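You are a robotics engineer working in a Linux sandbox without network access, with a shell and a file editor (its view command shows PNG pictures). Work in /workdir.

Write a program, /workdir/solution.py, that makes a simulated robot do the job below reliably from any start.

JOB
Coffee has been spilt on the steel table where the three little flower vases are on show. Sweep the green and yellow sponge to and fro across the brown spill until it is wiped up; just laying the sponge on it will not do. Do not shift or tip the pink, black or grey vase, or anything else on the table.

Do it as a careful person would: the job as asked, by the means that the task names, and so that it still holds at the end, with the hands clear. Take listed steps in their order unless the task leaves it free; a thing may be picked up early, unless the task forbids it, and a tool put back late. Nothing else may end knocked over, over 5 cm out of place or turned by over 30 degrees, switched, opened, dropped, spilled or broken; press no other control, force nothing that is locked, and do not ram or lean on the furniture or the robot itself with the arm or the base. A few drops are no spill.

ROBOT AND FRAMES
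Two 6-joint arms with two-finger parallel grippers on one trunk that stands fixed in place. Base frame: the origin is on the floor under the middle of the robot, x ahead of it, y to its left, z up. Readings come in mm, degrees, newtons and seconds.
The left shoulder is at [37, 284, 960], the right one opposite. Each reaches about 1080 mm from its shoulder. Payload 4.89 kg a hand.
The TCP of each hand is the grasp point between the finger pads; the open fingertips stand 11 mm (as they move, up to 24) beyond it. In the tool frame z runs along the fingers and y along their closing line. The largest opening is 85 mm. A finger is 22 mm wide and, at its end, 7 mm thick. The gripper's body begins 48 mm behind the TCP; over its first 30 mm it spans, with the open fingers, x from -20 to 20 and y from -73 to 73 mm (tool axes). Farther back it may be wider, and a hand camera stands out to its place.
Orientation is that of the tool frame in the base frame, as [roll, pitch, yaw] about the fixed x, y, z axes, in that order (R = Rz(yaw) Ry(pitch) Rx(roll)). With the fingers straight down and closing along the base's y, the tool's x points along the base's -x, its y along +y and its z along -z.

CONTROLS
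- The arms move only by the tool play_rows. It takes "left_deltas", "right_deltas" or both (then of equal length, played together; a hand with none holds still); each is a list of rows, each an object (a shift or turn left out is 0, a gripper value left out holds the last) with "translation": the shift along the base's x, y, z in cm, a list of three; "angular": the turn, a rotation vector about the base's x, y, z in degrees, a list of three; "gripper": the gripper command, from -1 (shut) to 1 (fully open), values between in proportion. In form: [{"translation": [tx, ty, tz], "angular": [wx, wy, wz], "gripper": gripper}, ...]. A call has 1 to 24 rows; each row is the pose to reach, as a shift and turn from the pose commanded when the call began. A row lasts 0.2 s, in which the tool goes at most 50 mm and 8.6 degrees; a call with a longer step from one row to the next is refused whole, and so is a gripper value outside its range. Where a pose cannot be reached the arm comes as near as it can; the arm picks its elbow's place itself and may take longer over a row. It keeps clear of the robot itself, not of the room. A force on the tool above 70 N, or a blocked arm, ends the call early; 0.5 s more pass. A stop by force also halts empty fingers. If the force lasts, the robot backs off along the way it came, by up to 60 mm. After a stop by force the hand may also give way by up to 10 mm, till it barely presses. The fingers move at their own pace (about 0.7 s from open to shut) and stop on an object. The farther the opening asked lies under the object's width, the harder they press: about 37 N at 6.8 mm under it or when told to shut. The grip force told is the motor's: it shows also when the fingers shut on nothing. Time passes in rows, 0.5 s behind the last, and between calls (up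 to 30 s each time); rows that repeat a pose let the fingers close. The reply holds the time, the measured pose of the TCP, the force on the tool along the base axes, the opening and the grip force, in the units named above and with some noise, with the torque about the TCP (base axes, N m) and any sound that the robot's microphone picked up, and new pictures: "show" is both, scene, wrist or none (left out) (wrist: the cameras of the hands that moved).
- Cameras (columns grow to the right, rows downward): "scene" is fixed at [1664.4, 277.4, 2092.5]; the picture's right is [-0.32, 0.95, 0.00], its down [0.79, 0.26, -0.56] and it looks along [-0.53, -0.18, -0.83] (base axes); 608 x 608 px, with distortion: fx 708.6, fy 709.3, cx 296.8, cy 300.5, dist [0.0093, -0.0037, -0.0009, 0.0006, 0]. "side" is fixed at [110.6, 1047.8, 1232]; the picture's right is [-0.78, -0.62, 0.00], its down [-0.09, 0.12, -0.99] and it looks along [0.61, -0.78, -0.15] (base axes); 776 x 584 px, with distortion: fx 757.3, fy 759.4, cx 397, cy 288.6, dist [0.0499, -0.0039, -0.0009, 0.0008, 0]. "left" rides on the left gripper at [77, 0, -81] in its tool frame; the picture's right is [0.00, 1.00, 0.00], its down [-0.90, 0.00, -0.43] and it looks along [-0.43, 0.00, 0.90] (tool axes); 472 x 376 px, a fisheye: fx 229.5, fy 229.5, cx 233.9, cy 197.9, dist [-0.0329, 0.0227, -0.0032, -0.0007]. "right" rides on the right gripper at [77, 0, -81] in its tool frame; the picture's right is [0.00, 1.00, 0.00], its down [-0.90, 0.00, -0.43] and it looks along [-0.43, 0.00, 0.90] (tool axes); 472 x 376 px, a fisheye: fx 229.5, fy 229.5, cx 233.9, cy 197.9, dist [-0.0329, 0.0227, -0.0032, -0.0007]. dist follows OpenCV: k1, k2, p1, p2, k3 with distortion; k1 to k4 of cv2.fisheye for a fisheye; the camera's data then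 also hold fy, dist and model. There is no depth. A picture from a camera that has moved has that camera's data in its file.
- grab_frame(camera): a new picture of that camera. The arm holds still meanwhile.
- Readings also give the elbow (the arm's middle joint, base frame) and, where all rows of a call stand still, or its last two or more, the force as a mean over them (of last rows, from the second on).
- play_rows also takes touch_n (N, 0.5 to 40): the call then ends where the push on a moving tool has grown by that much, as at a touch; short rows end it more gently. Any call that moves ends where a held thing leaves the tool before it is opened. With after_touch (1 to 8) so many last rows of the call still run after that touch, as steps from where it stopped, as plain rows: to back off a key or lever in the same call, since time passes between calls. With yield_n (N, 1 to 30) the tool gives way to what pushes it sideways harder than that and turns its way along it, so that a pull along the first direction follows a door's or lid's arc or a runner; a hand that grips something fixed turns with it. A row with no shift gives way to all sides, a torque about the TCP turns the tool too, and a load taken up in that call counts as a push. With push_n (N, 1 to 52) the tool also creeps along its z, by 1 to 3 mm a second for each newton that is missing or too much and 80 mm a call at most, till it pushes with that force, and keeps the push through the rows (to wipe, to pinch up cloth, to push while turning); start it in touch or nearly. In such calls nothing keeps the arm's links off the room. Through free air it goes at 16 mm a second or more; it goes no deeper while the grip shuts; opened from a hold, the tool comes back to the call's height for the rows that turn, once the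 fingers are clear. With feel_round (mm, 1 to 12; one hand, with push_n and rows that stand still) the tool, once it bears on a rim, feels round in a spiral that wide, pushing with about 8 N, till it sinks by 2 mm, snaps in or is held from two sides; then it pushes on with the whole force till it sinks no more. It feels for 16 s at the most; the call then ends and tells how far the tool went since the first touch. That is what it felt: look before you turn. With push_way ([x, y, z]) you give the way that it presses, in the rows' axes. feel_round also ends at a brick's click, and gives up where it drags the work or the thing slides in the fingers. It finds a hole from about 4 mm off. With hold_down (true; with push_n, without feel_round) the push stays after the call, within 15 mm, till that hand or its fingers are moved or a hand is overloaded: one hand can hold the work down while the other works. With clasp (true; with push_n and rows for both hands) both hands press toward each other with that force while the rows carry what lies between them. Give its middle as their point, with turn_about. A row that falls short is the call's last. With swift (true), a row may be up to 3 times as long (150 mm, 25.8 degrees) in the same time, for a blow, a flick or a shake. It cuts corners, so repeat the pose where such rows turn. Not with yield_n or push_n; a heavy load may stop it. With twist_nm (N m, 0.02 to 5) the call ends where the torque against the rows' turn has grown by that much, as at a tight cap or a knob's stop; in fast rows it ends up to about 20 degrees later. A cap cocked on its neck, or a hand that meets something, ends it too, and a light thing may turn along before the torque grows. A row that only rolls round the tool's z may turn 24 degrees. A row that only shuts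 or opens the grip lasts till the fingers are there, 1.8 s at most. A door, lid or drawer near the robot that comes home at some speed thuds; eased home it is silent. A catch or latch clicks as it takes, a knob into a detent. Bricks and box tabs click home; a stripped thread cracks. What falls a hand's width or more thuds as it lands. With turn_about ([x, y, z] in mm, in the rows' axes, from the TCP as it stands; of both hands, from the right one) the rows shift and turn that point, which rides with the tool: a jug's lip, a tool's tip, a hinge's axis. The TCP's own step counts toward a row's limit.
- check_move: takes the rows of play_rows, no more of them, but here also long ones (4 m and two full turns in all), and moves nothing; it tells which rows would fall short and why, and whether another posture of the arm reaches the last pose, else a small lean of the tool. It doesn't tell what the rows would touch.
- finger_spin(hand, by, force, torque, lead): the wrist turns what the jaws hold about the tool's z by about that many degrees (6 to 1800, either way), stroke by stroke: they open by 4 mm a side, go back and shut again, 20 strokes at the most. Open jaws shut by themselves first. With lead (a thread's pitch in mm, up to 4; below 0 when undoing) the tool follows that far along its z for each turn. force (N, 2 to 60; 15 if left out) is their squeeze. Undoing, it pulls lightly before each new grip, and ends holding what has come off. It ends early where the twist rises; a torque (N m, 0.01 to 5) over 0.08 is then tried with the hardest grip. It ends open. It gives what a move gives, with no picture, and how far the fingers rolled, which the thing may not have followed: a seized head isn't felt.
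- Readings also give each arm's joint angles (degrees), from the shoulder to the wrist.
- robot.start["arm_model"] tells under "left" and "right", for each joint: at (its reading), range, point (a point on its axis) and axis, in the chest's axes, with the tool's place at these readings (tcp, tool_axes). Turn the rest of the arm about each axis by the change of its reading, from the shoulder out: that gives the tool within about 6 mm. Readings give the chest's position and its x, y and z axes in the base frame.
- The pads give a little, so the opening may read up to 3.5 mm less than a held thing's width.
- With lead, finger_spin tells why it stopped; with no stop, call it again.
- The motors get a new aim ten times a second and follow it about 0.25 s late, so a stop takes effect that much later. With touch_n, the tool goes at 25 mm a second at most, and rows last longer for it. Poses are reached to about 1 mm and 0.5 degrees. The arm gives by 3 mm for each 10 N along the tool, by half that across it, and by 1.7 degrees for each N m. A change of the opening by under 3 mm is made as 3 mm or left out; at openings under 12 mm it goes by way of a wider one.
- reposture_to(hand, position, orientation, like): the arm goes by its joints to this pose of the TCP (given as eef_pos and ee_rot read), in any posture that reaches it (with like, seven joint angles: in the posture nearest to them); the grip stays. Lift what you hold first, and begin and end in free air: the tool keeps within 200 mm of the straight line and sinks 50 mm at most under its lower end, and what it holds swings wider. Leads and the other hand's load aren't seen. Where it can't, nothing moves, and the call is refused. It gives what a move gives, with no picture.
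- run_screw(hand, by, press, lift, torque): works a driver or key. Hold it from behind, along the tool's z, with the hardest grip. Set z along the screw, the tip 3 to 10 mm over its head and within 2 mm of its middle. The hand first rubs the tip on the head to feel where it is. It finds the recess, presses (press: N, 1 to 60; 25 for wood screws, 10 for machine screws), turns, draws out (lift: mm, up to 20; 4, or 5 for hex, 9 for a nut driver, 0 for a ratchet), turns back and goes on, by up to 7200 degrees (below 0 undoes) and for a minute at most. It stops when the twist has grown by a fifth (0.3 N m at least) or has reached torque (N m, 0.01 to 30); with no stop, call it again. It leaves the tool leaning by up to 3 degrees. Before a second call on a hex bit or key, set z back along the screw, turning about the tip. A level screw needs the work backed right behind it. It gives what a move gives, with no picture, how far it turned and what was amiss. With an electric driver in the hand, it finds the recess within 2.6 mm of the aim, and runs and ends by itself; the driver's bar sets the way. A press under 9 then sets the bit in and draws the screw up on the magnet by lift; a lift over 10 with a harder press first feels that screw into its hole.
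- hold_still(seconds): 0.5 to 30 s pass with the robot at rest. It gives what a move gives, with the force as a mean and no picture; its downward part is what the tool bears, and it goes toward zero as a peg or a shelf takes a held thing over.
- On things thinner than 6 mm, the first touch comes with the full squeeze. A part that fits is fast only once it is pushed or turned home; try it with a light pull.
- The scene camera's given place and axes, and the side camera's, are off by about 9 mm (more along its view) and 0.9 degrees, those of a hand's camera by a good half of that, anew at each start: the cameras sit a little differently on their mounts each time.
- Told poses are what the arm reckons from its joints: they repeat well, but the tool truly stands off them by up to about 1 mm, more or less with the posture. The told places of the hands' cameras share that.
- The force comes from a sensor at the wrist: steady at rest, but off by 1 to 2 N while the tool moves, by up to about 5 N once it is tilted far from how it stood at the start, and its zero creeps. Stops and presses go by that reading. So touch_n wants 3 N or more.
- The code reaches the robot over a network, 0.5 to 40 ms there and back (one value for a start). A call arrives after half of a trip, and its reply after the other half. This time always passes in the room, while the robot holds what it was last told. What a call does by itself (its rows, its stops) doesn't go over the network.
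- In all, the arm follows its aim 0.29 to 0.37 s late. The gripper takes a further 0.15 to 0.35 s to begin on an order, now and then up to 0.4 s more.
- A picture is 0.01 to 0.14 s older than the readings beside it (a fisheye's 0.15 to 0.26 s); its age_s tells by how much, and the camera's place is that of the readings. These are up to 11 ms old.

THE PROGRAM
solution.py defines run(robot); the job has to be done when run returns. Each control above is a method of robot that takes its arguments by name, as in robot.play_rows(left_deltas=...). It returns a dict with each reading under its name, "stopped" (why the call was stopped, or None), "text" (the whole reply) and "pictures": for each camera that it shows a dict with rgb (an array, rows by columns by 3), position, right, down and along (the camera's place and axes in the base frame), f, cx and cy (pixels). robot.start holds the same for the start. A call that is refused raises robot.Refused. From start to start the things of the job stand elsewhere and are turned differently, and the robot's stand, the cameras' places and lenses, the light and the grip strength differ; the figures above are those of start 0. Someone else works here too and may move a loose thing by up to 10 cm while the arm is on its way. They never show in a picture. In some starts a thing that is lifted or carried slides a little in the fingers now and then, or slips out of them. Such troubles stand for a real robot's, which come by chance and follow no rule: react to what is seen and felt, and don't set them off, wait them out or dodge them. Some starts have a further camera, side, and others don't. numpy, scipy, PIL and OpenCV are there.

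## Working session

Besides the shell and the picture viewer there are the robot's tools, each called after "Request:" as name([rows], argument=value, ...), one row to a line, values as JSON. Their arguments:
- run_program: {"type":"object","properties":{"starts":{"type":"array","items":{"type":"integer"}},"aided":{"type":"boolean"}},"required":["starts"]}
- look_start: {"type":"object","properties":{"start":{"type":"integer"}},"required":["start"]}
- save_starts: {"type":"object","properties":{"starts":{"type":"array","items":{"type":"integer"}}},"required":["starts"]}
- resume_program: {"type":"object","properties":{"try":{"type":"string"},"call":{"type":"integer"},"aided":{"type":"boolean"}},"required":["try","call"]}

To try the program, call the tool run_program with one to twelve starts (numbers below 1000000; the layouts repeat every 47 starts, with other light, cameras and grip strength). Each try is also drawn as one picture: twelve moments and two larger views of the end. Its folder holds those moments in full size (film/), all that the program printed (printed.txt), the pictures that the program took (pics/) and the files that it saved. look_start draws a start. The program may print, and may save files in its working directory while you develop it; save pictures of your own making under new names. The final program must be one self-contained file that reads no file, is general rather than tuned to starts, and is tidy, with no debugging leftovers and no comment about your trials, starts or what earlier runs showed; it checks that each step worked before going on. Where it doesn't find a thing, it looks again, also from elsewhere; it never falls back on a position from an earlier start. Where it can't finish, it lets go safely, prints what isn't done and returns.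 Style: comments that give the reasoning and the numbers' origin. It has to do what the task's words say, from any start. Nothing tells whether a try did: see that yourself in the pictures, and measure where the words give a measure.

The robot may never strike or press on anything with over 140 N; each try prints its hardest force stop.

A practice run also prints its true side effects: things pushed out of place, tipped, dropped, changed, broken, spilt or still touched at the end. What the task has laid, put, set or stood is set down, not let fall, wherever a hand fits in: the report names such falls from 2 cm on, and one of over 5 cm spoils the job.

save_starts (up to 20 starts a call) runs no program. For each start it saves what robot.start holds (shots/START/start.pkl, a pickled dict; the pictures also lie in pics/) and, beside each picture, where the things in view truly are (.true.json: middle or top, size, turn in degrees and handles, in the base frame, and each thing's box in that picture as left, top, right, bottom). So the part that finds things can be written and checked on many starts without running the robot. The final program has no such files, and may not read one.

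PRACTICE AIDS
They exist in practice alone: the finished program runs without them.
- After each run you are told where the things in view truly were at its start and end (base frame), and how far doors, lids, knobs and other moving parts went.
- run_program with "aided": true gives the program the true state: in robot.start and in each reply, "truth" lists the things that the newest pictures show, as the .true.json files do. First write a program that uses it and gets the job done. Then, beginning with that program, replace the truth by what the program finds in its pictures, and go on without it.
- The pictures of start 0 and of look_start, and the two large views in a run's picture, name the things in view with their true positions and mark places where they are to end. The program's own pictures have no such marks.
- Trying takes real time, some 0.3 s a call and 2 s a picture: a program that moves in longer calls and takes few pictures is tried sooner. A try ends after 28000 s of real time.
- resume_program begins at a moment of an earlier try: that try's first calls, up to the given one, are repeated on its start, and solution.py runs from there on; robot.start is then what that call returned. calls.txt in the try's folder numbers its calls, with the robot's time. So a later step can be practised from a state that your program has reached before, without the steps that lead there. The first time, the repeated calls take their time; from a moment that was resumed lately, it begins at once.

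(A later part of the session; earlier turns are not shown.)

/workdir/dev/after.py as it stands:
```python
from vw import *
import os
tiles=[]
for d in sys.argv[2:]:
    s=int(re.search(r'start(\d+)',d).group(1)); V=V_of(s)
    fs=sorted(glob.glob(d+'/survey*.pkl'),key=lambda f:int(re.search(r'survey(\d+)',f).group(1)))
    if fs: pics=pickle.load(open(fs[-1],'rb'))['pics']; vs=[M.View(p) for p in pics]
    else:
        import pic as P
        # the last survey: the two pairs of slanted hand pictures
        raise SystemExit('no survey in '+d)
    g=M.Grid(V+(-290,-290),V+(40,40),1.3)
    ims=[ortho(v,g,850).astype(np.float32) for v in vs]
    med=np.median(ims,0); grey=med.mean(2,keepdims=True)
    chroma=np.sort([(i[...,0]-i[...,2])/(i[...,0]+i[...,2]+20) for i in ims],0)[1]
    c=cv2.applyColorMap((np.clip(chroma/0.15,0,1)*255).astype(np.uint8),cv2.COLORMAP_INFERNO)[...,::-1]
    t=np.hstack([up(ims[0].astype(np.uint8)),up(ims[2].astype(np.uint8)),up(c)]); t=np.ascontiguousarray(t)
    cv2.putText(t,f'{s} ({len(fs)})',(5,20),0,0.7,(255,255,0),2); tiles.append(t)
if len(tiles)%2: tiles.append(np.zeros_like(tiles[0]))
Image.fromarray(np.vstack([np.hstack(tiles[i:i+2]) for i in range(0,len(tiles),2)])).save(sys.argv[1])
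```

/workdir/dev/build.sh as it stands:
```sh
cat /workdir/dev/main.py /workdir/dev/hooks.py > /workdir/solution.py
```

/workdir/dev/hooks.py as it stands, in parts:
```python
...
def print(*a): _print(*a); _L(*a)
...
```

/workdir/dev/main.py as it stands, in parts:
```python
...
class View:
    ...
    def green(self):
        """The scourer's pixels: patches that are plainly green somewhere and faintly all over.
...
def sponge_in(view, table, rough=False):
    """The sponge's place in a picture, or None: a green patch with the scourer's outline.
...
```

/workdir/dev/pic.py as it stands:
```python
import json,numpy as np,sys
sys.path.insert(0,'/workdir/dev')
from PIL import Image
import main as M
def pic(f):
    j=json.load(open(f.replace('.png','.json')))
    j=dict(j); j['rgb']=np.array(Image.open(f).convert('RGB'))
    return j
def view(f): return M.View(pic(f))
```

View /tmp/a.png

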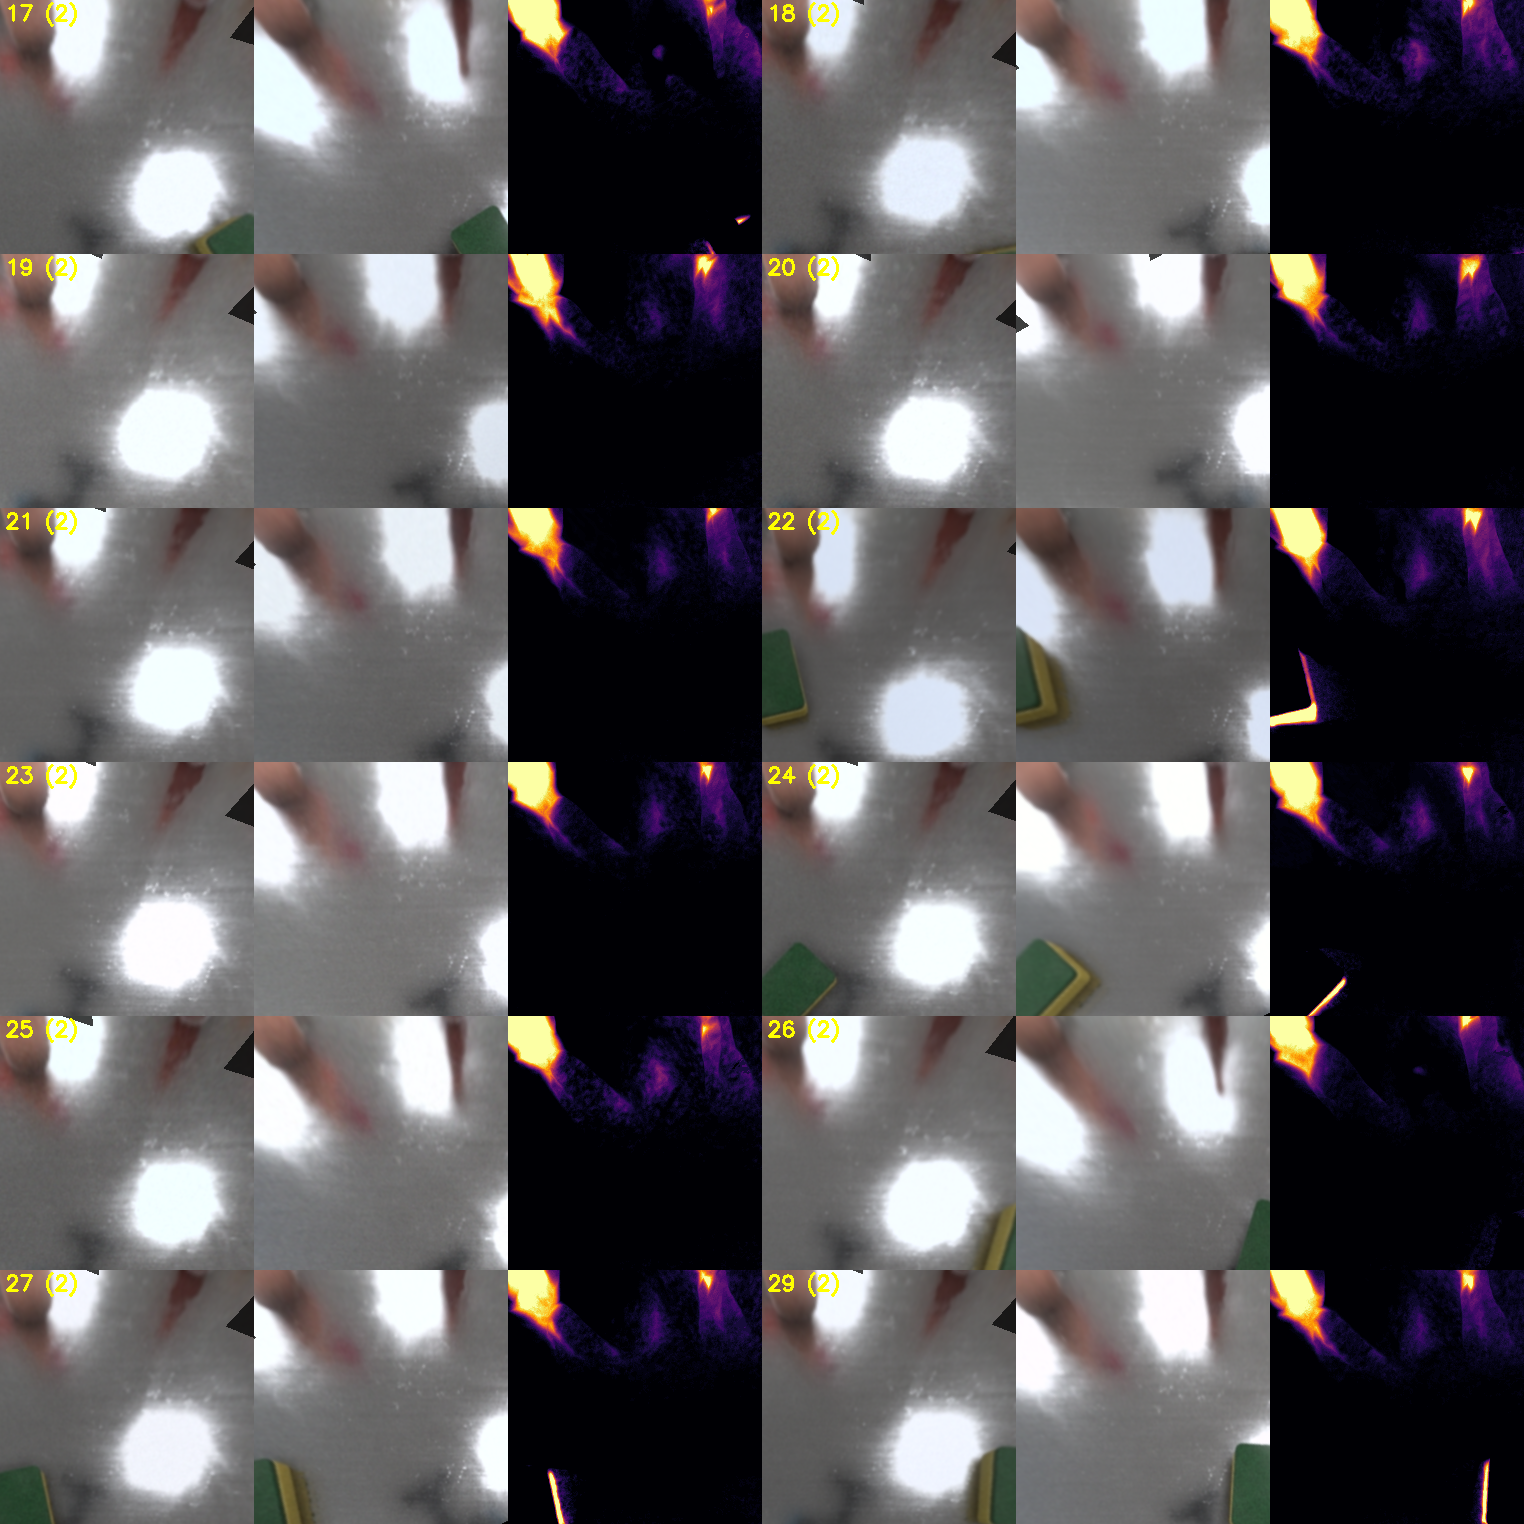

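```bash
cd /workdir; sh dev/build.sh; wc -l solution.py
```

```text
983 solution.py
```

Request:
run_program(starts=[30,32,33,34,36,38,39,40,41,42,43,44])

```text
start 30: the program ran to its end; ended at 151 s after 77 calls; force stops 0; side effects: none; picture: runs/013_start30/film.png
truly, at the start (base frame, mm): sponge middle [836.0, -60.0, 866.0]; bud vase middle [1133.0, 200.0, 917.0], turned 0.0 degrees; bud vase middle [1377.0, 120.0, 892.0], turned 0.0 degrees; bud vase middle [1396.0, 330.0, 925.0], turned 0.0 degrees
truly, at the end (base frame, mm): sponge middle [837.0, -61.0, 866.0]; bud vase middle [1133.0, 200.0, 917.0], turned 0.0 degrees; bud vase middle [1377.0, 120.0, 892.0], turned 0.0 degrees; bud vase middle [1396.0, 330.0, 925.0], turned 0.0 degrees
coffee seen: 13399 mm2
coffee seen: 0 mm2
the coffee is wiped up
the sponge lies in its place
the hands are clear

start 32: the program ran to its end; ended at 151 s after 78 calls; force stops 0; side effects: none; picture: runs/013_start32/film.png
truly, at the start (base frame, mm): sponge middle [760.0, 29.0, 866.0]; bud vase middle [1133.0, 200.0, 917.0], turned 0.0 degrees; bud vase middle [1377.0, 120.0, 892.0], turned 0.0 degrees; bud vase middle [1396.0, 330.0, 925.0], turned 0.0 degrees
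truly, at the end (base frame, mm): sponge middle [766.0, 31.0, 866.0]; bud vase middle [1133.0, 200.0, 917.0], turned 0.0 degrees; bud vase middle [1377.0, 120.0, 892.0], turned 0.0 degrees; bud vase middle [1396.0, 330.0, 925.0], turned 0.0 degrees
coffee seen: 13869 mm2
coffee seen: 0 mm2
the coffee is wiped up
the sponge lies in its place
the hands are clear

start 33: the program ran to its end; ended at 200 s after 107 calls; force stops 0; side effects: none; picture: runs/013_start33/film.png
truly, at the start (base frame, mm): sponge middle [720.0, -140.0, 866.0]; bud vase middle [1033.0, 200.0, 917.0], turned 0.0 degrees; bud vase middle [1277.0, 120.0, 892.0], turned 0.0 degrees; bud vase middle [1296.0, 330.0, 925.0], turned 0.0 degrees
truly, at the end (base frame, mm): sponge middle [722.0, -140.0, 866.0]; bud vase middle [1033.0, 200.0, 917.0], turned 0.0 degrees; bud vase middle [1277.0, 120.0, 892.0], turned 0.0 degrees; bud vase middle [1296.0, 330.0, 925.0], turned 0.0 degrees; saucepan lid middle [900.0, 517.0, 965.0], turned 90.0 degrees
coffee seen: 13588 mm2
left hand moves the sponge from [ 715. -137.   41.] to [ 715. -135.  -10.]
coffee seen: 0 mm2
the coffee is wiped up
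left hand moves the sponge from [ 705. -138.  -10.] to [ 722. -140.   41.]
the sponge lies in its place
the hands are clear

start 34: the program ran to its end; ended at 197 s after 107 calls; force stops 0; side effects: none; picture: runs/013_start34/film.png
truly, at the start (base frame, mm): sponge middle [740.0, -154.0, 866.0]; bud vase middle [1033.0, 200.0, 917.0], turned 0.0 degrees; bud vase middle [1277.0, 120.0, 892.0], turned 0.0 degrees; bud vase middle [1296.0, 330.0, 925.0], turned 0.0 degrees
truly, at the end (base frame, mm): sponge middle [741.0, -155.0, 866.0]; bud vase middle [1033.0, 200.0, 917.0], turned 0.0 degrees; bud vase middle [1277.0, 120.0, 892.0], turned 0.0 degrees; bud vase middle [1296.0, 330.0, 925.0], turned 0.0 degrees; saucepan lid middle [900.0, 517.0, 965.0], turned 90.0 degrees
coffee seen: 14002 mm2
right hand moves the sponge from [ 735. -157.   79.] to [ 735. -162.  109.]
coffee seen: 0 mm2
the coffee is wiped up
right hand moves the sponge from [ 729. -165.  107.] to [ 740. -159.   79.]
the sponge lies in its place
the hands are clear

start 36: the program ran to its end; ended at 199 s after 109 calls; force stops 0; side effects: none; picture: runs/013_start36/film.png
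truly, at the start (base frame, mm): sponge middle [869.0, -118.0, 866.0]; bud vase middle [1033.0, 250.0, 917.0], turned 0.0 degrees; bud vase middle [1277.0, 170.0, 892.0], turned 0.0 degrees; bud vase middle [1296.0, 380.0, 925.0], turned 0.0 degrees
truly, at the end (base frame, mm): sponge middle [867.0, -115.0, 866.0]; bud vase middle [1033.0, 250.0, 917.0], turned 0.0 degrees; bud vase middle [1277.0, 170.0, 892.0], turned 0.0 degrees; bud vase middle [1296.0, 380.0, 925.0], turned 0.0 degrees; saucepan lid middle [900.0, 567.0, 965.0], turned 90.0 degrees
coffee seen: 14051 mm2
right hand moves the sponge from [ 874. -111.   69.] to [ 855. -105.  117.]
coffee seen: 0 mm2
the coffee is wiped up
right hand moves the sponge from [ 854. -113.  116.] to [ 867. -114.   69.]
the sponge lies in its place
the hands are clear

start 38: the program ran to its end; ended at 189 s after 107 calls; force stops 0; side effects: none; picture: runs/013_start38/film.png
truly, at the start (base frame, mm): sponge middle [841.0, -302.0, 866.0]; bud vase middle [1083.0, 250.0, 917.0], turned 0.0 degrees; bud vase middle [1327.0, 170.0, 892.0], turned 0.0 degrees; bud vase middle [1346.0, 380.0, 925.0], turned 0.0 degrees
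truly, at the end (base frame, mm): sponge middle [842.0, -301.0, 866.0]; bud vase middle [1083.0, 250.0, 917.0], turned 0.0 degrees; bud vase middle [1327.0, 170.0, 892.0], turned 0.0 degrees; bud vase middle [1346.0, 380.0, 925.0], turned 0.0 degrees
coffee seen: 13034 mm2
right hand moves the sponge from [ 839. -301.  180.] to [ 839. -202.  171.]
coffee seen: 0 mm2
the coffee is wiped up
right hand moves the sponge from [ 837. -210.  171.] to [ 838. -302.  180.]
the sponge lies in its place
the hands are clear

start 39: the program ran to its end; ended at 198 s after 105 calls; force stops 0; side effects: none; picture: runs/013_start39/film.png
truly, at the start (base frame, mm): sponge middle [912.0, -267.0, 866.0]; bud vase middle [1083.0, 250.0, 917.0], turned 0.0 degrees; bud vase middle [1327.0, 170.0, 892.0], turned 0.0 degrees; bud vase middle [1346.0, 380.0, 925.0], turned 0.0 degrees
truly, at the end (base frame, mm): sponge middle [911.0, -267.0, 866.0]; bud vase middle [1083.0, 250.0, 917.0], turned 0.0 degrees; bud vase middle [1327.0, 170.0, 892.0], turned 0.0 degrees; bud vase middle [1346.0, 380.0, 925.0], turned 0.0 degrees
coffee seen: 13478 mm2
right hand moves the sponge from [ 906. -266.   82.] to [ 880. -204.  113.]
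coffee seen: 0 mm2
the coffee is wiped up
right hand moves the sponge from [ 869. -214.  112.] to [ 910. -270.   82.]
the sponge lies in its place
the hands are clear

start 40: the program ran to its end; ended at 195 s after 106 calls; force stops 0; side effects: none; picture: runs/013_start40/film.png
truly, at the start (base frame, mm): sponge middle [884.0, -201.0, 866.0]; bud vase middle [1133.0, 200.0, 917.0], turned 0.0 degrees; bud vase middle [1377.0, 120.0, 892.0], turned 0.0 degrees; bud vase middle [1396.0, 330.0, 925.0], turned 0.0 degrees
truly, at the end (base frame, mm): sponge middle [885.0, -198.0, 866.0]; bud vase middle [1133.0, 200.0, 917.0], turned 0.0 degrees; bud vase middle [1377.0, 120.0, 892.0], turned 0.0 degrees; bud vase middle [1396.0, 330.0, 925.0], turned 0.0 degrees
coffee seen: 13136 mm2
right hand moves the sponge from [ 891. -198.   77.] to [ 891. -187.  114.]
coffee seen: 0 mm2
the coffee is wiped up
right hand moves the sponge from [ 900. -197.  113.] to [ 885. -197.   77.]
the sponge lies in its place
the hands are clear

start 41: the program ran to its end; ended at 168 s after 91 calls; force stops 0; side effects: none; picture: runs/013_start41/film.png
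truly, at the start (base frame, mm): sponge middle [786.0, 16.0, 866.0]; bud vase middle [1033.0, 250.0, 917.0], turned 0.0 degrees; bud vase middle [1277.0, 170.0, 892.0], turned 0.0 degrees; bud vase middle [1296.0, 380.0, 925.0], turned 0.0 degrees; saucepan lid middle [900.0, 567.0, 965.0], turned 90.0 degrees
truly, at the end (base frame, mm): sponge middle [786.0, 18.0, 866.0]; bud vase middle [1033.0, 250.0, 917.0], turned 0.0 degrees; bud vase middle [1277.0, 170.0, 892.0], turned 0.0 degrees; bud vase middle [1296.0, 380.0, 925.0], turned 0.0 degrees; saucepan lid middle [900.0, 567.0, 965.0], turned 90.0 degrees
coffee seen: 13041 mm2
coffee seen: 0 mm2
the coffee is wiped up
left hand moves the sponge from [779.  10. 120.] to [786.  23.  89.]
the sponge lies in its place
the hands are clear

start 42: the program ran to its end; ended at 192 s after 107 calls; force stops 0; side effects: none; picture: runs/013_start42/film.png
truly, at the start (base frame, mm): sponge middle [983.0, -297.0, 866.0]; bud vase middle [1133.0, 200.0, 917.0], turned 0.0 degrees; bud vase middle [1377.0, 120.0, 892.0], turned 0.0 degrees; bud vase middle [1396.0, 330.0, 925.0], turned 0.0 degrees
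truly, at the end (base frame, mm): sponge middle [983.0, -301.0, 866.0]; bud vase middle [1133.0, 200.0, 917.0], turned 0.0 degrees; bud vase middle [1377.0, 120.0, 892.0], turned 0.0 degrees; bud vase middle [1396.0, 330.0, 925.0], turned 0.0 degrees
coffee seen: 13936 mm2
right hand moves the sponge from [ 983. -302.   32.] to [ 935. -163.  -34.]
coffee seen: 0 mm2
the coffee is wiped up
right hand moves the sponge from [ 947. -172.  -35.] to [ 983. -301.   32.]
the sponge lies in its place
the hands are clear

start 43: the program ran to its end; ended at 202 s after 111 calls; force stops 0; side effects: none; picture: runs/013_start43/film.png
truly, at the start (base frame, mm): sponge middle [839.0, -100.0, 866.0]; bud vase middle [1083.0, 250.0, 917.0], turned 0.0 degrees; bud vase middle [1327.0, 170.0, 892.0], turned 0.0 degrees; bud vase middle [1346.0, 380.0, 925.0], turned 0.0 degrees
truly, at the end (base frame, mm): sponge middle [843.0, -107.0, 866.0]; bud vase middle [1083.0, 250.0, 917.0], turned 0.0 degrees; bud vase middle [1327.0, 170.0, 892.0], turned 0.0 degrees; bud vase middle [1346.0, 380.0, 925.0], turned 0.0 degrees
coffee seen: 13388 mm2
right hand moves the sponge from [ 839. -109.   48.] to [ 839. -114.   -4.]
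coffee seen: 0 mm2
the coffee is wiped up
right hand moves the sponge from [ 844. -123.   -5.] to [ 841. -110.   48.]
the sponge lies in its place
the hands are clear

start 44: the program ran to its end; ended at 274 s after 162 calls; force stops 0; side effects: none; picture: runs/013_start44/film.png
truly, at the start (base frame, mm): sponge middle [834.0, -274.0, 866.0]; bud vase middle [1083.0, 250.0, 917.0], turned 0.0 degrees; bud vase middle [1327.0, 170.0, 892.0], turned 0.0 degrees; bud vase middle [1346.0, 380.0, 925.0], turned 0.0 degrees
truly, at the end (base frame, mm): sponge middle [834.0, -273.0, 866.0]; bud vase middle [1083.0, 250.0, 917.0], turned 0.0 degrees; bud vase middle [1327.0, 170.0, 892.0], turned 0.0 degrees; bud vase middle [1346.0, 380.0, 925.0], turned 0.0 degrees
coffee seen: 15064 mm2
right hand moves the sponge from [ 826. -274.   49.] to [ 826. -203.   -9.]
coffee seen: 0 mm2
the coffee is wiped up
right hand moves the sponge from [ 830. -206.   -9.] to [ 829. -279.   49.]
the sponge lies in its place
the hands are clear
```

```bash
cd /workdir/dev; python after.py /tmp/a.png ../runs/013_*; cat ../runs/013_start44/log.txt | cut -c1-210
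```

```text
  .    1.8 l park<overviews             n 5 [519.9, 420.0, 1100.2] [-180, 0, -180] e[-0.1, -0.1, 0.2] F[0.3, -0.3, 0.0] g85.0/0.1 el103 
  .    3.2 r park<overviews             n 4 [519.5, -419.4, 1100.1] [180, 0, 180] e[-0.5, 0.5, 0.1] F[-0.2, -0.2, -0.1] g85.0/0.0 el103 
  .    6.5 l look_at<find               n12 [898.8, 150.7, 1070.3] [180, 11, 162] e[0.2, -0.7, 0.3] F[-0.1, -0.3, -0.2] g85.0/0.1 el25 
  .    7.4 l look_at<<genexpr>          n 1 [896.0, 152.0, 1069.3] [-180, 14, 162] e[0.1, 0.8, -0.7] F[0.2, -0.2, -0.4] g85.0/0.1 el34 
  .    9.4 l look_at<<genexpr>          n 6 [870.7, 247.5, 1070.5] [180, 29, 127] e[-0.6, -0.2, 0.5] F[-0.3, -0.6, 0.0] g85.0/0.1 el63 
  .   12.1 l park<look_at               n10 [520.4, 420.3, 1099.8] [180, 0, -180] e[0.4, 0.2, -0.2] F[0.4, -0.1, -0.5] g85.0/0.0 el102 
  .   15.8 r look_at<<genexpr>          n15 [864.8, 72.2, 1070.3] [-180, 23, -149] e[0.0, -0.2, 0.3] F[0.5, -0.7, -0.9] g85.0/0.1 el21 
  .   17.5 r look_at<<genexpr>          n 5 [902.0, -3.9, 1069.8] [-180, 29, -113] e[0.7, 0.2, -0.2] F[-0.3, -1.3, 0.2] g85.0/0.0 el23 
coffee seen: 15064 mm2
  .   22.4 r park<overviews             n14 [519.6, -419.8, 1099.3] [-180, 0, 180] e[-0.4, 0.1, -0.7] F[0.4, -0.4, -0.3] g85.0/0.1 el103 
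  sponge_in True [ 930. -548. 1804.] [ 831.7 -270.5   48. ] table 850.0
  .   26.0 r look_at<find               n 9 [844.6, -268.1, 1071.0] [180, 0, -169] e[0.1, -0.1, 1.0] F[0.5, -0.7, -0.7] g85.0/0.1 el38 
  sponge_in False [ 768. -284. 1153.] None table 850.0
  .   28.4 r look_at<find               n 4 [841.5, -262.1, 1069.2] [180, 0, -139] e[-0.1, -0.2, -0.8] F[1.1, -0.7, 0.2] g85.0/0.0 el38 
  sponge_in False [ 782. -312. 1151.] None table 850.0
  .   30.0 r look_at<find               n 4 [844.6, -268.3, 1070.4] [-180, 0, -169] e[0.1, -0.3, 0.4] F[-0.1, -0.5, 0.1] g85.0/0.1 el38 
  sponge_in False [ 768. -283. 1152.] None table 850.0
  .   32.8 r park<overviews             n 9 [519.8, -420.0, 1099.8] [180, 0, 180] e[-0.2, -0.1, -0.2] F[0.8, -0.6, -0.3] g85.0/0.0 el103 
  sponge_in True [ 993. 1342. 1305.] [ 832.7 -321.3   47.6] table 850.0
  .   35.7 r look_at<find               n 9 [845.4, -318.2, 1070.8] [-179, 0, -173] e[-0.2, 1.4, 0.8] F[1.1, 0.1, 0.7] g85.0/0.0 el40 
  sponge_in False [ 769. -328. 1152.] None table 850.0
  .   37.3 r look_at<find               n 4 [843.0, -314.7, 1068.9] [180, 0, -143] e[-0.0, -1.3, -1.1] F[1.0, -0.2, 0.1] g85.0/0.2 el42 
  sponge_in False [ 781. -362. 1150.] None table 850.0
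  .   39.1 r look_at<find               n 5 [846.3, -319.8, 1069.8] [180, 0, -173] e[0.7, -0.2, -0.2] F[0.8, -0.5, 0.0] g85.0/0.1 el41 
  sponge_in False [ 769. -330. 1151.] None table 850.0
  .   41.5 r look_at<overviews          n 8 [741.8, -32.5, 1070.0] [-180, 14, -150] e[0.4, 0.7, 0.0] F[1.3, -0.8, 0.1] g85.0/0.1 el63 
  sponge_in True [ 659.  -79. 1131.] [ 829.  -280.1   48.7] table 850.0
  .   43.7 r look_at<find               n 7 [840.8, -278.3, 1070.6] [-180, 0, -170] e[-1.0, -0.5, 0.6] F[0.8, -0.4, -0.6] g85.0/0.1 el40 
  sponge_in False [ 764. -293. 1152.] None table 850.0
  .   45.3 r look_at<find               n 4 [839.8, -271.1, 1069.7] [-180, 0, -140] e[0.8, 0.6, -0.3] F[1.3, -0.3, -0.1] g85.0/0.1 el40 
  sponge_in False [ 780. -321. 1151.] None table 850.0
  .   46.9 r look_at<find               n 4 [840.8, -278.4, 1070.1] [-180, 0, -170] e[-1.0, -0.6, 0.1] F[0.2, 0.1, -0.3] g85.0/0.1 el40 
  sponge_in False [ 764. -292. 1151.] None table 850.0
  .   50.0 r look_at<overviews          n 6 [913.4, -39.4, 1069.9] [180, 20, -156] e[1.0, -0.3, -0.1] F[0.5, -1.0, -0.4] g85.0/0.1 el18 
  sponge_in True [ 822.  -81. 1120.] None table 850.0
  .   53.2 r look_at<overviews          n 8 [734.0, -309.8, 1070.2] [-180, 14, -171] e[0.5, 1.0, 0.2] F[1.4, -1.0, -0.1] g85.0/0.1 el84 
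  sponge_in True [ 640. -326. 1131.] [ 825.  -274.6   49.6] table 850.0
  .   55.5 r look_at<find               n 3 [836.4, -273.1, 1070.2] [-180, 0, -169] e[-1.4, -0.9, 0.2] F[1.4, -0.6, -0.4] g85.0/0.1 el41 
  sponge_in False [ 760. -288. 1152.] None table 850.0
  .   57.2 r look_at<find               n 4 [835.4, -265.9, 1070.5] [-180, 0, -139] e[0.5, 0.2, 0.5] F[0.5, -0.6, -0.2] g85.0/0.0 el41 
  sponge_in False [ 776. -316. 1152.] None table 850.0
  .   59.7 r look_at<find               n 4 [837.3, -272.2, 1069.9] [-180, 0, -169] e[-0.5, -0.0, -0.1] F[0.2, -0.2, -0.4] g85.0/0.0 el41 
  sponge_in False [ 761. -287. 1151.] None table 850.0
  .   61.2 r look_at<overviews          n 3 [933.9, -307.8, 1069.3] [-180, 14, -173] e[0.7, 0.7, -0.7] F[0.8, -0.8, -0.4] g85.0/0.1 el33 
  sponge_in True [ 839. -320. 1130.] None table 850.0
  .   64.4 r park<look_at               n11 [519.4, -420.4, 1099.8] [180, 0, -180] e[-0.6, -0.5, -0.2] F[0.5, 0.0, 0.6] g85.0/0.1 el103 
  .   67.1 l look_at<overviews          n 6 [732.7, 311.5, 1070.2] [-180, 14, 171] e[-0.8, 0.7, 0.2] F[-0.2, -0.2, 0.1] g85.0/0.1 el85 
  sponge_in True [ 640.  328. 1130.] [ 840.5 -290.4   46.1] table 850.0
  .   70.0 l park<look_at               n 6 [521.6, 419.3, 1099.4] [-180, 0, 180] e[1.6, -0.8, -0.6] F[-0.3, -0.1, -0.1] g85.0/0.1 el102 
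  .   72.5 r look_at<find               n 9 [853.1, -287.1, 1071.1] [180, 0, -171] e[-0.2, 1.2, 1.1] F[0.6, -0.8, 0.1] g85.0/0.1 el36 
  sponge_in False [ 777. -300. 1152.] None table 850.0
  .   74.2 r look_at<find               n 5 [850.9, -283.3, 1069.7] [180, 0, -141] e[0.4, -1.1, -0.3] F[0.1, -1.2, -0.2] g85.0/0.0 el36 
  sponge_in False [ 791. -332. 1151.] None table 850.0
  .   75.8 r look_at<find               n 4 [854.1, -288.4, 1069.6] [180, 0, -170] e[0.8, -0.1, -0.4] F[0.4, 0.0, -0.2] g85.0/0.1 el36 
  sponge_in False [ 777. -302. 1151.] None table 850.0
  .   79.3 r park<look_at               n 9 [519.9, -419.7, 1099.8] [-180, 0, 180] e[-0.1, 0.2, -0.2] F[0.6, 0.2, -0.9] g85.0/0.1 el102 
  .   82.2 l look_at<overviews          n11 [932.5, 308.3, 1070.7] [180, 14, 173] e[-0.7, -0.2, 0.7] F[-0.1, -0.1, 0.1] g85.0/0.1 el33 
  sponge_in True [ 840.  321. 1130.] None table 850.0
  .   85.2 l park<look_at               n11 [519.8, 420.4, 1099.4] [-180, 0, -180] e[-0.2, 0.3, -0.6] F[0.1, 0.4, 0.3] g85.0/0.0 el103 
  .   88.2 r look_at<overviews          n 7 [733.7, -583.9, 1070.7] [180, 14, 166] e[-0.9, 0.2, 0.7] F[1.6, -0.9, -0.4] g85.0/0.0 el83 
  sponge_in True [ 641. -562. 1131.] [ 820.4 -266.5   48.2] table 850.0
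  .   91.4 r look_at<find               n 8 [833.4, -264.5, 1069.3] [180, 0, -169] e[0.3, -0.6, -0.7] F[-0.1, -0.7, 0.0] g85.0/0.1 el42 
  sponge_in False [ 757. -280. 1151.] [ 826.2 -274.4   49.2] table 850.0
right hand moves the sponge from [ 826. -274.   49.] to [ 826. -203.   -9.]
  take right Grip(pitch=0, back=0, lean=0) 0.0 [ 826.2 -274.4   49.2]
  .   94.4 r line_up<take               n 9 [826.4, -274.3, 946.8] [180, 0, -131] e[0.2, 0.1, 0.7] F[0.1, 0.0, -0.2] g85.0/0.1 el60 
  sponge_in True [ 775. -333. 1028.] [ 827.9 -279.6   48.3] table 850.0
  .   95.8 r take<_take                 n 3 [829.1, -278.0, 904.7] [180, 0, -131] e[0.3, 0.5, -0.3] F[0.9, -0.5, 0.5] g85.0/0.0 el63 
  .   99.0 r take<_take                 n15 [828.2, -278.7, 861.1] [-180, 0, -131] e[-0.6, -0.2, 15.1] F[0.7, -0.6, 0.9] g85.0/0.5 el66 stopped in row 13 (right hand): the force on the tool changed by as much a
  .  100.0 r take<_take                 n 2 [829.3, -278.1, 879.9] [180, 0, -131] e[0.5, 0.4, -0.3] F[0.2, -0.6, -0.7] g85.0/0.0 el65 
  .  100.9 r take<_take                 n 1 [828.1, -279.4, 876.7] [-180, 0, -131] e[-0.7, -0.9, 0.5] F[0.5, -0.6, -0.2] g85.0/0.0 el65 
  .  102.7 r take<_take                 n 3 [828.9, -279.4, 878.7] [180, 0, -131] e[0.1, -0.9, 2.5] F[0.6, -0.3, 3.4] g46.4/7.3 el65 
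  .  104.0 r take<_take                 n 3 [828.9, -279.4, 878.6] [180, 0, -131] e[0.1, -0.9, 2.4] F[0.7, -0.7, 3.5] g46.4/7.4 el65 
  mark [237. 252. 176.]
  .  105.3 r carry<relocate             n 3 [828.8, -278.6, 899.1] [-180, 0, -131] e[-0.1, 0.8, -2.1] F[0.4, -0.9, -0.3] g46.0/6.1 el64 
  .  109.2 r carry<relocate             n16 [826.1, -203.1, 901.3] [180, 0, 171] e[-0.1, -0.4, 0.1] F[0.9, -1.1, -0.2] g46.0/6.2 el60 
  .  110.6 r carry<relocate             n 4 [826.6, -202.8, 879.0] [180, 0, 171] e[0.4, -0.1, 2.8] F[-0.1, -1.0, 4.4] g46.4/6.9 el61 
  .  112.9 r release<relocate           n 3 [826.6, -202.8, 878.8] [180, 0, 171] e[0.4, -0.1, 2.6] F[1.0, 0.0, 0.5] g85.0/0.0 el61 
  .  114.2 r release<relocate           n 3 [826.2, -202.9, 915.9] [180, 0, 171] e[-0.4, -0.1, -2.9] F[0.6, 0.1, -0.8] g85.0/0.1 el58 
  .  117.4 r park<look_at               n13 [519.3, -419.8, 1099.8] [-180, 0, 180] e[-0.7, 0.1, -0.3] F[1.3, -0.2, 0.2] g85.0/0.0 el103 
  .  121.1 l look_at<find               n15 [763.9, -151.5, 1070.4] [-180, 17, 141] e[0.3, 0.1, 0.3] F[-0.3, 0.2, -0.3] g85.0/0.1 el27 
  sponge_in False [ 689.  -89. 1125.] [ 836.8 -204.6  170.7] table 850.1
  lanes [([859.0, 76.0, -18.0], [901.0, 203.0, -18.0]), ([885.0, 63.0, -18.0], [935.0, 214.0, -18.0]), ([913.0, 53.0, -18.0], [962.0, 208.0, -18.0]), ([941.0, 44.0, -18.0], [962.0, 209.0, -18.0]), ([969.0, 35.0
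  take left Grip(pitch=45.0, back=22.0, lean=0.0) 0.0 [ 836.8 -204.6   -9.3]
  .  123.8 l line_up<take               n 9 [815.3, -200.8, 947.8] [180, 45, 170] e[0.2, 0.2, 0.1] F[-0.3, 0.7, 0.4] g85.0/0.1 el45 
  sponge_in True [ 705. -181.  950.] [ 830.1 -201.3  -10.8] table 850.1
  .  125.4 l take<_take                 n 3 [811.7, -198.1, 908.8] [-180, 45, 171] e[-0.2, 0.3, -0.9] F[-0.2, 0.1, 0.6] g85.0/0.0 el48 
  .  127.6 l take<_take                 n 8 [811.8, -198.7, 877.7] [180, 45, 170] e[-0.1, -0.3, 0.0] F[0.0, 0.3, 0.8] g85.0/0.1 el48 
  .  130.3 l take<_take                 n 3 [811.7, -198.9, 879.8] [180, 45, 170] e[-0.2, -0.5, 2.1] F[-0.9, 0.5, 3.5] g46.0/6.2 el48 
  .  131.5 l take<_take                 n 3 [811.7, -198.9, 879.8] [180, 45, 170] e[-0.2, -0.5, 2.1] F[-0.9, 0.3, 3.8] g46.0/6.9 el48 
  mark [233. 281. 127.]
  .  132.8 l carry<wipe                 n 3 [811.8, -198.8, 900.7] [180, 45, 170] e[0.1, 0.1, -2.0] F[-0.1, -0.1, 0.6] g45.6/5.5 el48 
  .  136.7 l carry<wipe                 n16 [809.7, 92.0, 902.5] [-180, 45, 162] e[0.4, -0.0, -0.2] F[0.0, 0.0, 0.3] g45.6/5.9 el93 
  .  137.7 l carry<wipe                 n 2 [808.8, 92.0, 890.3] [180, 45, 162] e[-0.5, -0.0, 0.6] F[-0.3, -0.1, 0.7] g45.6/5.0 el93 
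  .  139.0 l wipe<wipe_once             n 3 [808.9, 92.0, 890.3] [180, 45, 162] e[-0.4, -0.0, 0.6] F[-0.1, 0.2, 0.7] g45.6/5.7 el93 
  .  140.6 l bear_down<wipe             n 5 [809.0, 92.0, 879.8] [180, 45, 162] e[-0.3, -0.0, 2.1] F[0.0, -0.4, 3.9] g46.0/6.4 el93 
  .  142.1 l bear_down<wipe             n 4 [808.8, 92.0, 878.5] [-180, 45, 162] e[-0.5, -0.0, 3.2] F[0.0, -0.1, 5.3] g46.4/6.9 el93 
  mark [234. 283. 128.]
  .  147.4 l wipe<wipe_once             n23 [838.0, 83.7, 878.2] [180, 45, 162] e[0.2, 1.0, 2.9] F[0.5, 1.7, 4.2] g46.0/6.8 el87 
  mark [234. 284. 124.]
  .  154.0 l wipe<wipe_once             n26 [864.9, 71.1, 878.1] [180, 45, 162] e[0.4, 1.3, 2.8] F[0.6, 1.9, 4.8] g46.0/6.6 el80 
  mark [233. 284. 124.]
  .  160.6 l wipe<wipe_once             n26 [892.6, 61.0, 878.4] [180, 45, 162] e[0.3, 0.9, 3.1] F[0.2, 1.9, 4.1] g46.0/7.1 el74 
  mark [233. 283. 124.]
  .  168.0 l wipe<wipe_once             n30 [920.6, 52.0, 878.3] [180, 45, 162] e[0.3, 1.1, 3.0] F[0.6, 1.3, 4.0] g46.0/6.9 el67 
  mark [233. 283. 123.]
  .  173.5 l wipe<wipe_once             n24 [948.5, 43.0, 878.1] [180, 45, 162] e[0.3, 1.2, 2.8] F[0.0, 1.5, 4.3] g46.0/6.7 el58 
  mark [233. 283. 124.]
  .  180.2 l wipe<wipe_once             n26 [981.2, 47.1, 878.3] [180, 45, 162] e[0.8, 1.6, 3.0] F[0.6, 1.8, 3.8] g46.0/6.3 el50 
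  mark [233. 285. 123.]
  .  185.3 l wipe<wipe_once             n22 [981.2, 47.0, 878.2] [180, 45, 162] e[0.8, 1.5, 2.9] F[0.7, 2.2, 4.1] g46.0/6.9 el50 
  mark [233. 284. 123.]
  .  192.0 l wipe<wipe_once             n26 [948.3, 42.6, 878.0] [180, 45, 162] e[0.1, 0.8, 2.7] F[0.3, 1.5, 4.5] g46.0/6.6 el58 
  mark [233. 284. 124.]
  .  199.4 l wipe<wipe_once             n30 [920.5, 51.8, 878.3] [180, 45, 162] e[0.2, 0.9, 3.0] F[0.6, 1.5, 4.3] g46.0/6.6 el66 
  mark [231. 284. 123.]
  .  206.0 l wipe<wipe_once             n26 [893.2, 61.5, 878.3] [180, 45, 162] e[0.9, 1.4, 3.0] F[0.6, 2.0, 4.1] g46.0/6.9 el74 
  mark [232. 284. 123.]
  .  212.6 l wipe<wipe_once             n26 [864.9, 71.3, 878.4] [180, 45, 162] e[0.4, 1.5, 3.1] F[0.3, 2.0, 4.0] g46.0/6.3 el81 
  mark [233. 283. 124.]
  .  217.7 l wipe<wipe_once             n22 [838.3, 83.5, 878.1] [180, 45, 162] e[0.5, 0.8, 2.8] F[0.1, 2.0, 4.4] g46.0/6.1 el87 
  mark [234. 284. 122.]
  .  219.1 l carry<wipe_once            n 3 [837.6, 82.9, 900.0] [-180, 45, 162] e[-0.7, -0.6, -2.7] F[-0.1, 0.0, -0.2] g45.6/4.9 el87 
  .  222.9 l carry<wipe_once            n16 [814.6, -201.8, 903.9] [180, 45, 171] e[-0.5, -0.8, 1.2] F[-0.3, 0.2, -0.4] g45.6/5.6 el47 
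  .  224.3 l carry<wipe_once            n 4 [815.6, -200.6, 879.7] [-180, 45, 171] e[0.5, 0.4, 2.0] F[-0.3, 0.6, 4.6] g46.0/6.0 el47 
  .  227.0 l release<wipe_once          n 3 [815.4, -200.6, 880.2] [-180, 45, 171] e[0.3, 0.4, 2.5] F[0.1, 0.1, 0.6] g84.6/0.1 el47 
  .  228.3 l release<wipe_once          n 3 [815.4, -200.5, 916.3] [-180, 45, 171] e[0.0, 0.1, -3.9] F[0.3, 0.1, 0.1] g84.6/0.2 el46 
  .  232.4 l look_at<<genexpr>          n13 [887.6, 148.4, 1072.2] [-180, 14, 162] e[0.4, 0.1, 2.1] F[-0.3, 0.2, -0.5] g84.6/0.0 el37 
  .  234.3 l look_at<<genexpr>          n 6 [862.7, 244.6, 1069.5] [180, 29, 127] e[-0.4, -0.3, -0.6] F[-0.6, -0.8, -0.4] g84.6/0.1 el64 
  .  237.1 l park<look_at               n10 [520.0, 419.9, 1099.8] [-180, 0, -180] e[0.0, -0.2, -0.3] F[0.0, 0.3, -0.1] g84.6/0.1 el103 
  .  241.1 r look_at<<genexpr>          n15 [855.9, 69.2, 1070.1] [-180, 23, -148] e[-0.1, 0.3, 0.0] F[-0.2, -0.9, -0.5] g85.0/0.0 el28 
  .  243.0 r look_at<<genexpr>          n 5 [893.0, -7.5, 1070.9] [180, 29, -113] e[0.3, -0.0, 0.8] F[0.4, -0.4, -0.3] g85.0/0.2 el27 
coffee seen: 0 mm2
the coffee is wiped up
  .  247.2 r look_at<find               n 8 [850.7, -200.2, 1069.3] [-180, 0, -164] e[0.8, 0.5, -0.8] F[0.5, -0.5, -0.5] g85.0/0.0 el29 
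  sponge_in False [ 776. -221. 1151.] [ 829.7 -206.1  171. ] table 850.1
right hand moves the sponge from [ 830. -206.   -9.] to [ 829. -279.   49.]
  take right Grip(pitch=0, back=0, lean=0) 0.0 [ 829.7 -206.1   -9. ]
  .  250.4 r line_up<take               n 7 [829.3, -206.0, 946.4] [-180, 0, 171] e[-0.4, 0.1, 0.2] F[1.2, -0.9, 0.5] g85.0/0.1 el55 
  sponge_in True [ 752. -194. 1028.] [ 831.1 -202.6  169.7] table 850.1
  .  251.8 r take<_take                 n 3 [830.8, -202.7, 905.8] [180, 0, 171] e[0.1, -0.2, 0.7] F[0.8, -0.7, 0.5] g85.0/0.1 el58 
  .  254.1 r take<_take                 n 8 [831.0, -202.9, 876.1] [-180, 0, 171] e[0.3, -0.4, -0.1] F[1.1, -0.6, 0.7] g85.0/0.0 el60 
  .  256.7 r take<_take                 n 3 [830.8, -203.3, 878.2] [-180, 0, 171] e[0.1, -0.8, 2.0] F[1.0, -0.9, 2.9] g46.4/6.9 el61 
  .  258.0 r take<_take                 n 3 [830.8, -203.3, 878.2] [-180, 0, 171] e[0.1, -0.8, 2.0] F[0.7, -1.0, 2.8] g46.4/6.6 el61 
  mark [237. 254. 176.]
  .  259.3 r carry<relocate             n 3 [831.3, -203.2, 898.8] [-180, 0, 171] e[0.5, 0.1, -2.4] F[0.7, -0.7, -0.6] g46.4/6.1 el58 
  .  263.2 r carry<relocate             n16 [827.7, -277.8, 901.5] [180, 0, -131] e[-1.1, 0.7, 0.3] F[0.9, 0.2, -0.2] g46.4/6.0 el64 
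  .  264.6 r carry<relocate             n 4 [829.7, -278.8, 878.0] [180, 0, -131] e[0.9, -0.3, 1.8] F[-1.1, -0.6, 3.4] g46.8/6.4 el65 
  .  267.5 r release<relocate           n 3 [829.7, -278.8, 879.4] [180, 0, -131] e[0.9, -0.3, 3.2] F[0.2, -0.2, 0.2] g85.0/0.0 el65 
  .  268.8 r release<relocate           n 3 [829.9, -279.0, 916.1] [180, 0, -131] e[0.2, -0.2, -3.3] F[0.2, -1.1, -0.7] g85.0/0.1 el62 
  .  271.6 r look_at<find               n10 [842.1, -276.6, 1070.2] [-180, 0, -170] e[-0.4, -0.1, 0.1] F[0.2, -0.8, -0.2] g85.0/0.0 el40 
  sponge_in False [ 766. -291. 1151.] [ 825.4 -273.    49.4] table 850.1
the sponge lies in its place
  .  274.2 r park<withdraw              n 9 [520.1, -420.3, 1099.1] [180, 0, -180] e[0.1, -0.4, -1.0] F[0.4, -1.3, -1.0] g85.0/0.0 el103 
the hands are clear
```

View /tmp/a.png

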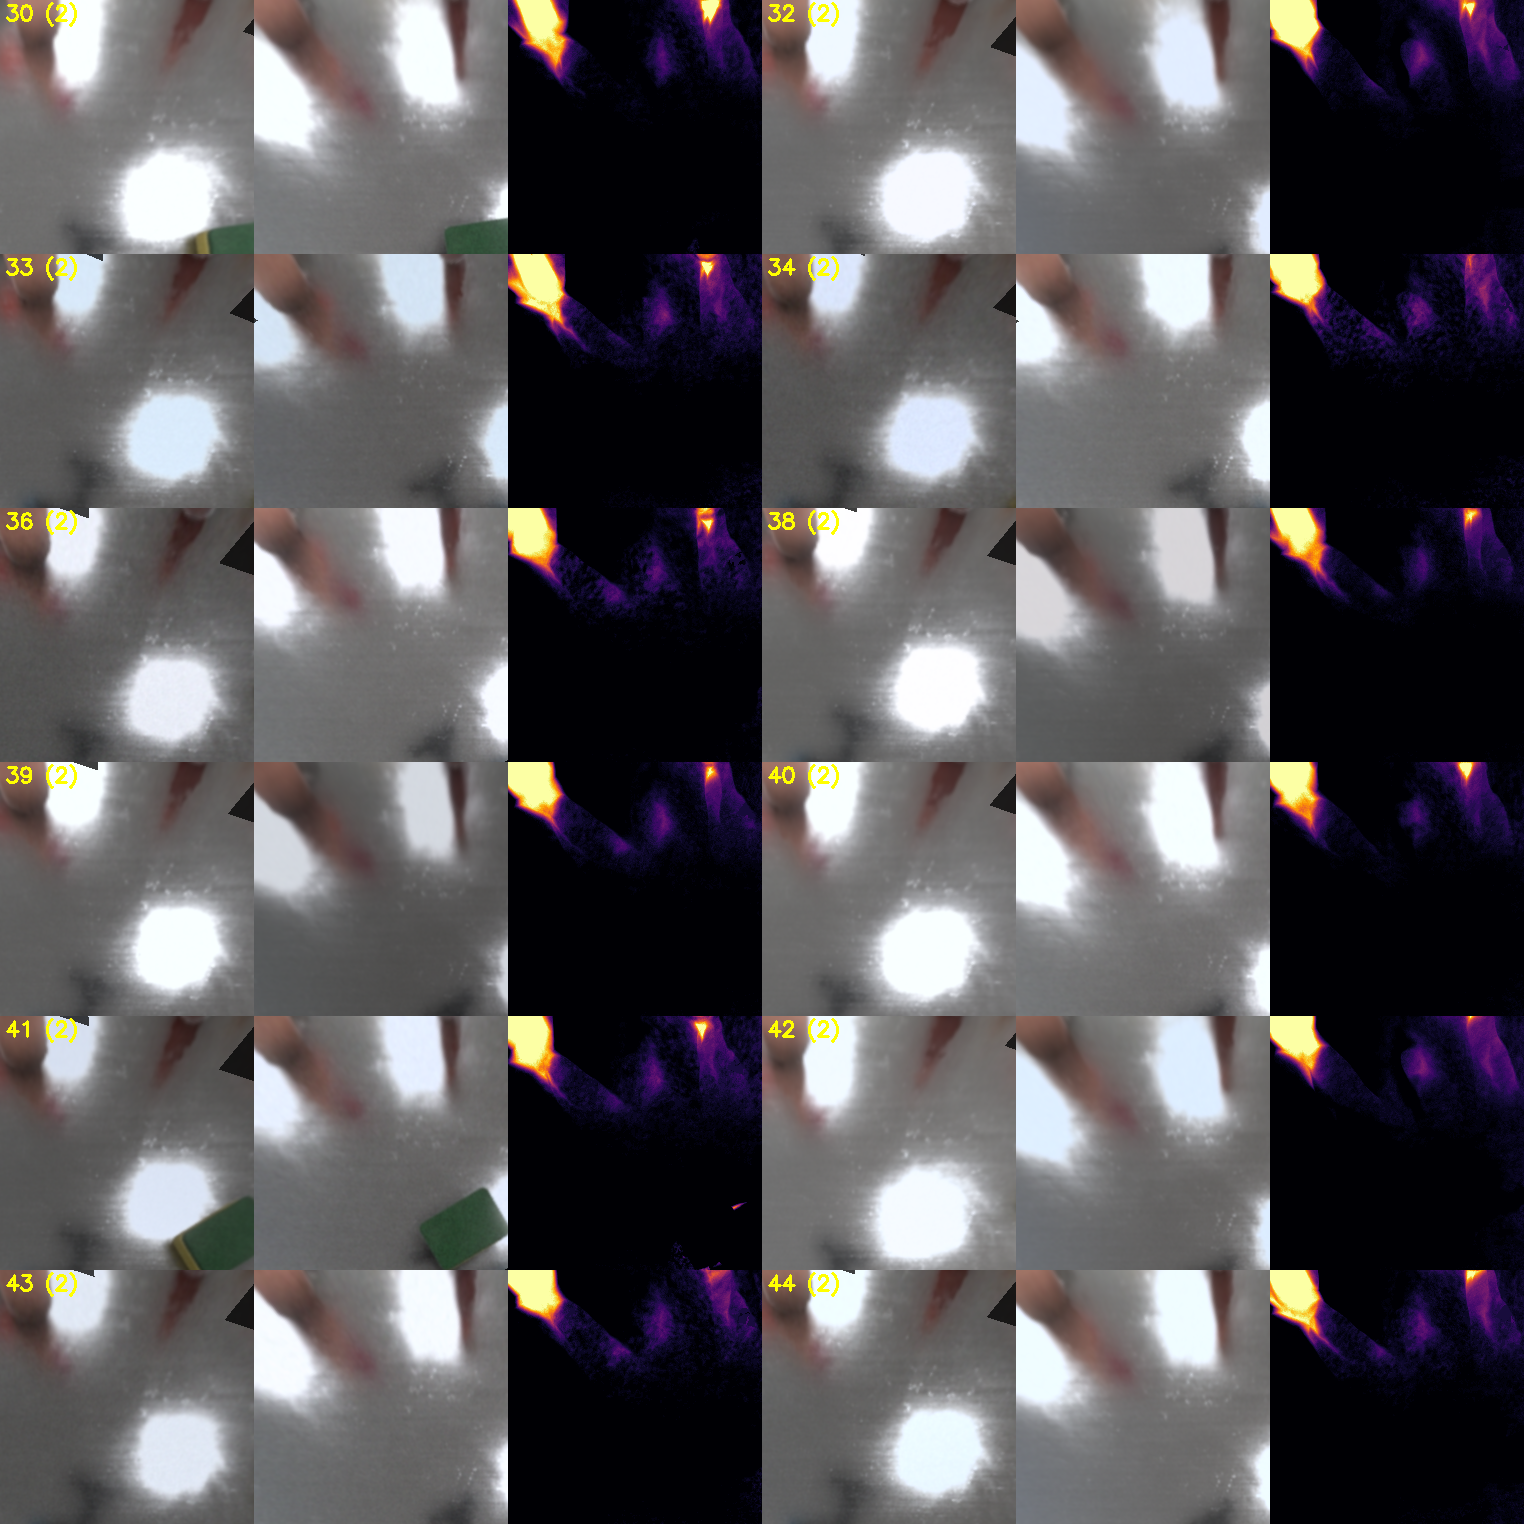

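```bash
cd /workdir/dev; ls ../runs/013_start44/pics | grep png | tr '\n' ' '; cat > t6.py <<'E'
from pic import *
import cv2,glob
fs=sorted(glob.glob('../runs/013_start44/pics/*right.png'))
fs=[f for f in fs][3:9]
tiles=[]
for f in fs:
    v=view(f); raw=np.array(Image.open(f).convert('RGB'))
    g=v.green(); b=np.clip(v.rgb,0,255).astype(np.uint8); 
    r,gg,bl=cv2.split(v.rgb); idx=np.where(gg>bl+2,(gg-r)/(gg+r+20),0)
    c=cv2.applyColorMap((np.clip(idx/0.2,0,1)*255).astype(np.uint8),cv2.COLORMAP_INFERNO)[...,::-1]
    m=b.copy(); m[g]=(255,0,255)
    tiles.append(np.hstack([raw,m,c])); print(f,M.sponge_in(v,850))
Image.fromarray(np.vstack(tiles[:4])).save('/tmp/b.png')
E
python t6.py
```

```text
000_left.png 000_right.png 000_scene.png 000_side.png 003_scene.png 005_left.png 007_left.png 010_left.png 014_right.png 016_right.png 019_scene.png 021_right.png 024_right.png 026_right.png 028_side.png 031_right.png 033_right.png 035_right.png 038_right.png 040_right.png 042_right.png 045_right.png 047_right.png 050_right.png 052_right.png 054_right.png 057_right.png 059_right.png 063_left.png 067_right.png 069_right.png 071_right.png 075_left.png 079_right.png 082_right.png 084_right.png 092_right.png 103_left.png 105_left.png 111_left.png 119_left.png 122_left.png 125_left.png 129_left.png 133_left.png 135_left.png 139_left.png 141_left.png 145_left.png 148_left.png 152_left.png 155_left.png 158_left.png 166_left.png 168_left.png 171_right.png 173_right.png 176_right.png 178_right.png 183_right.png 191_right.png ../runs/013_start44/pics/021_right.png None
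../runs/013_start44/pics/024_right.png None
../runs/013_start44/pics/026_right.png None
../runs/013_start44/pics/031_right.png None
../runs/013_start44/pics/033_right.png None
../runs/013_start44/pics/035_right.png None
```

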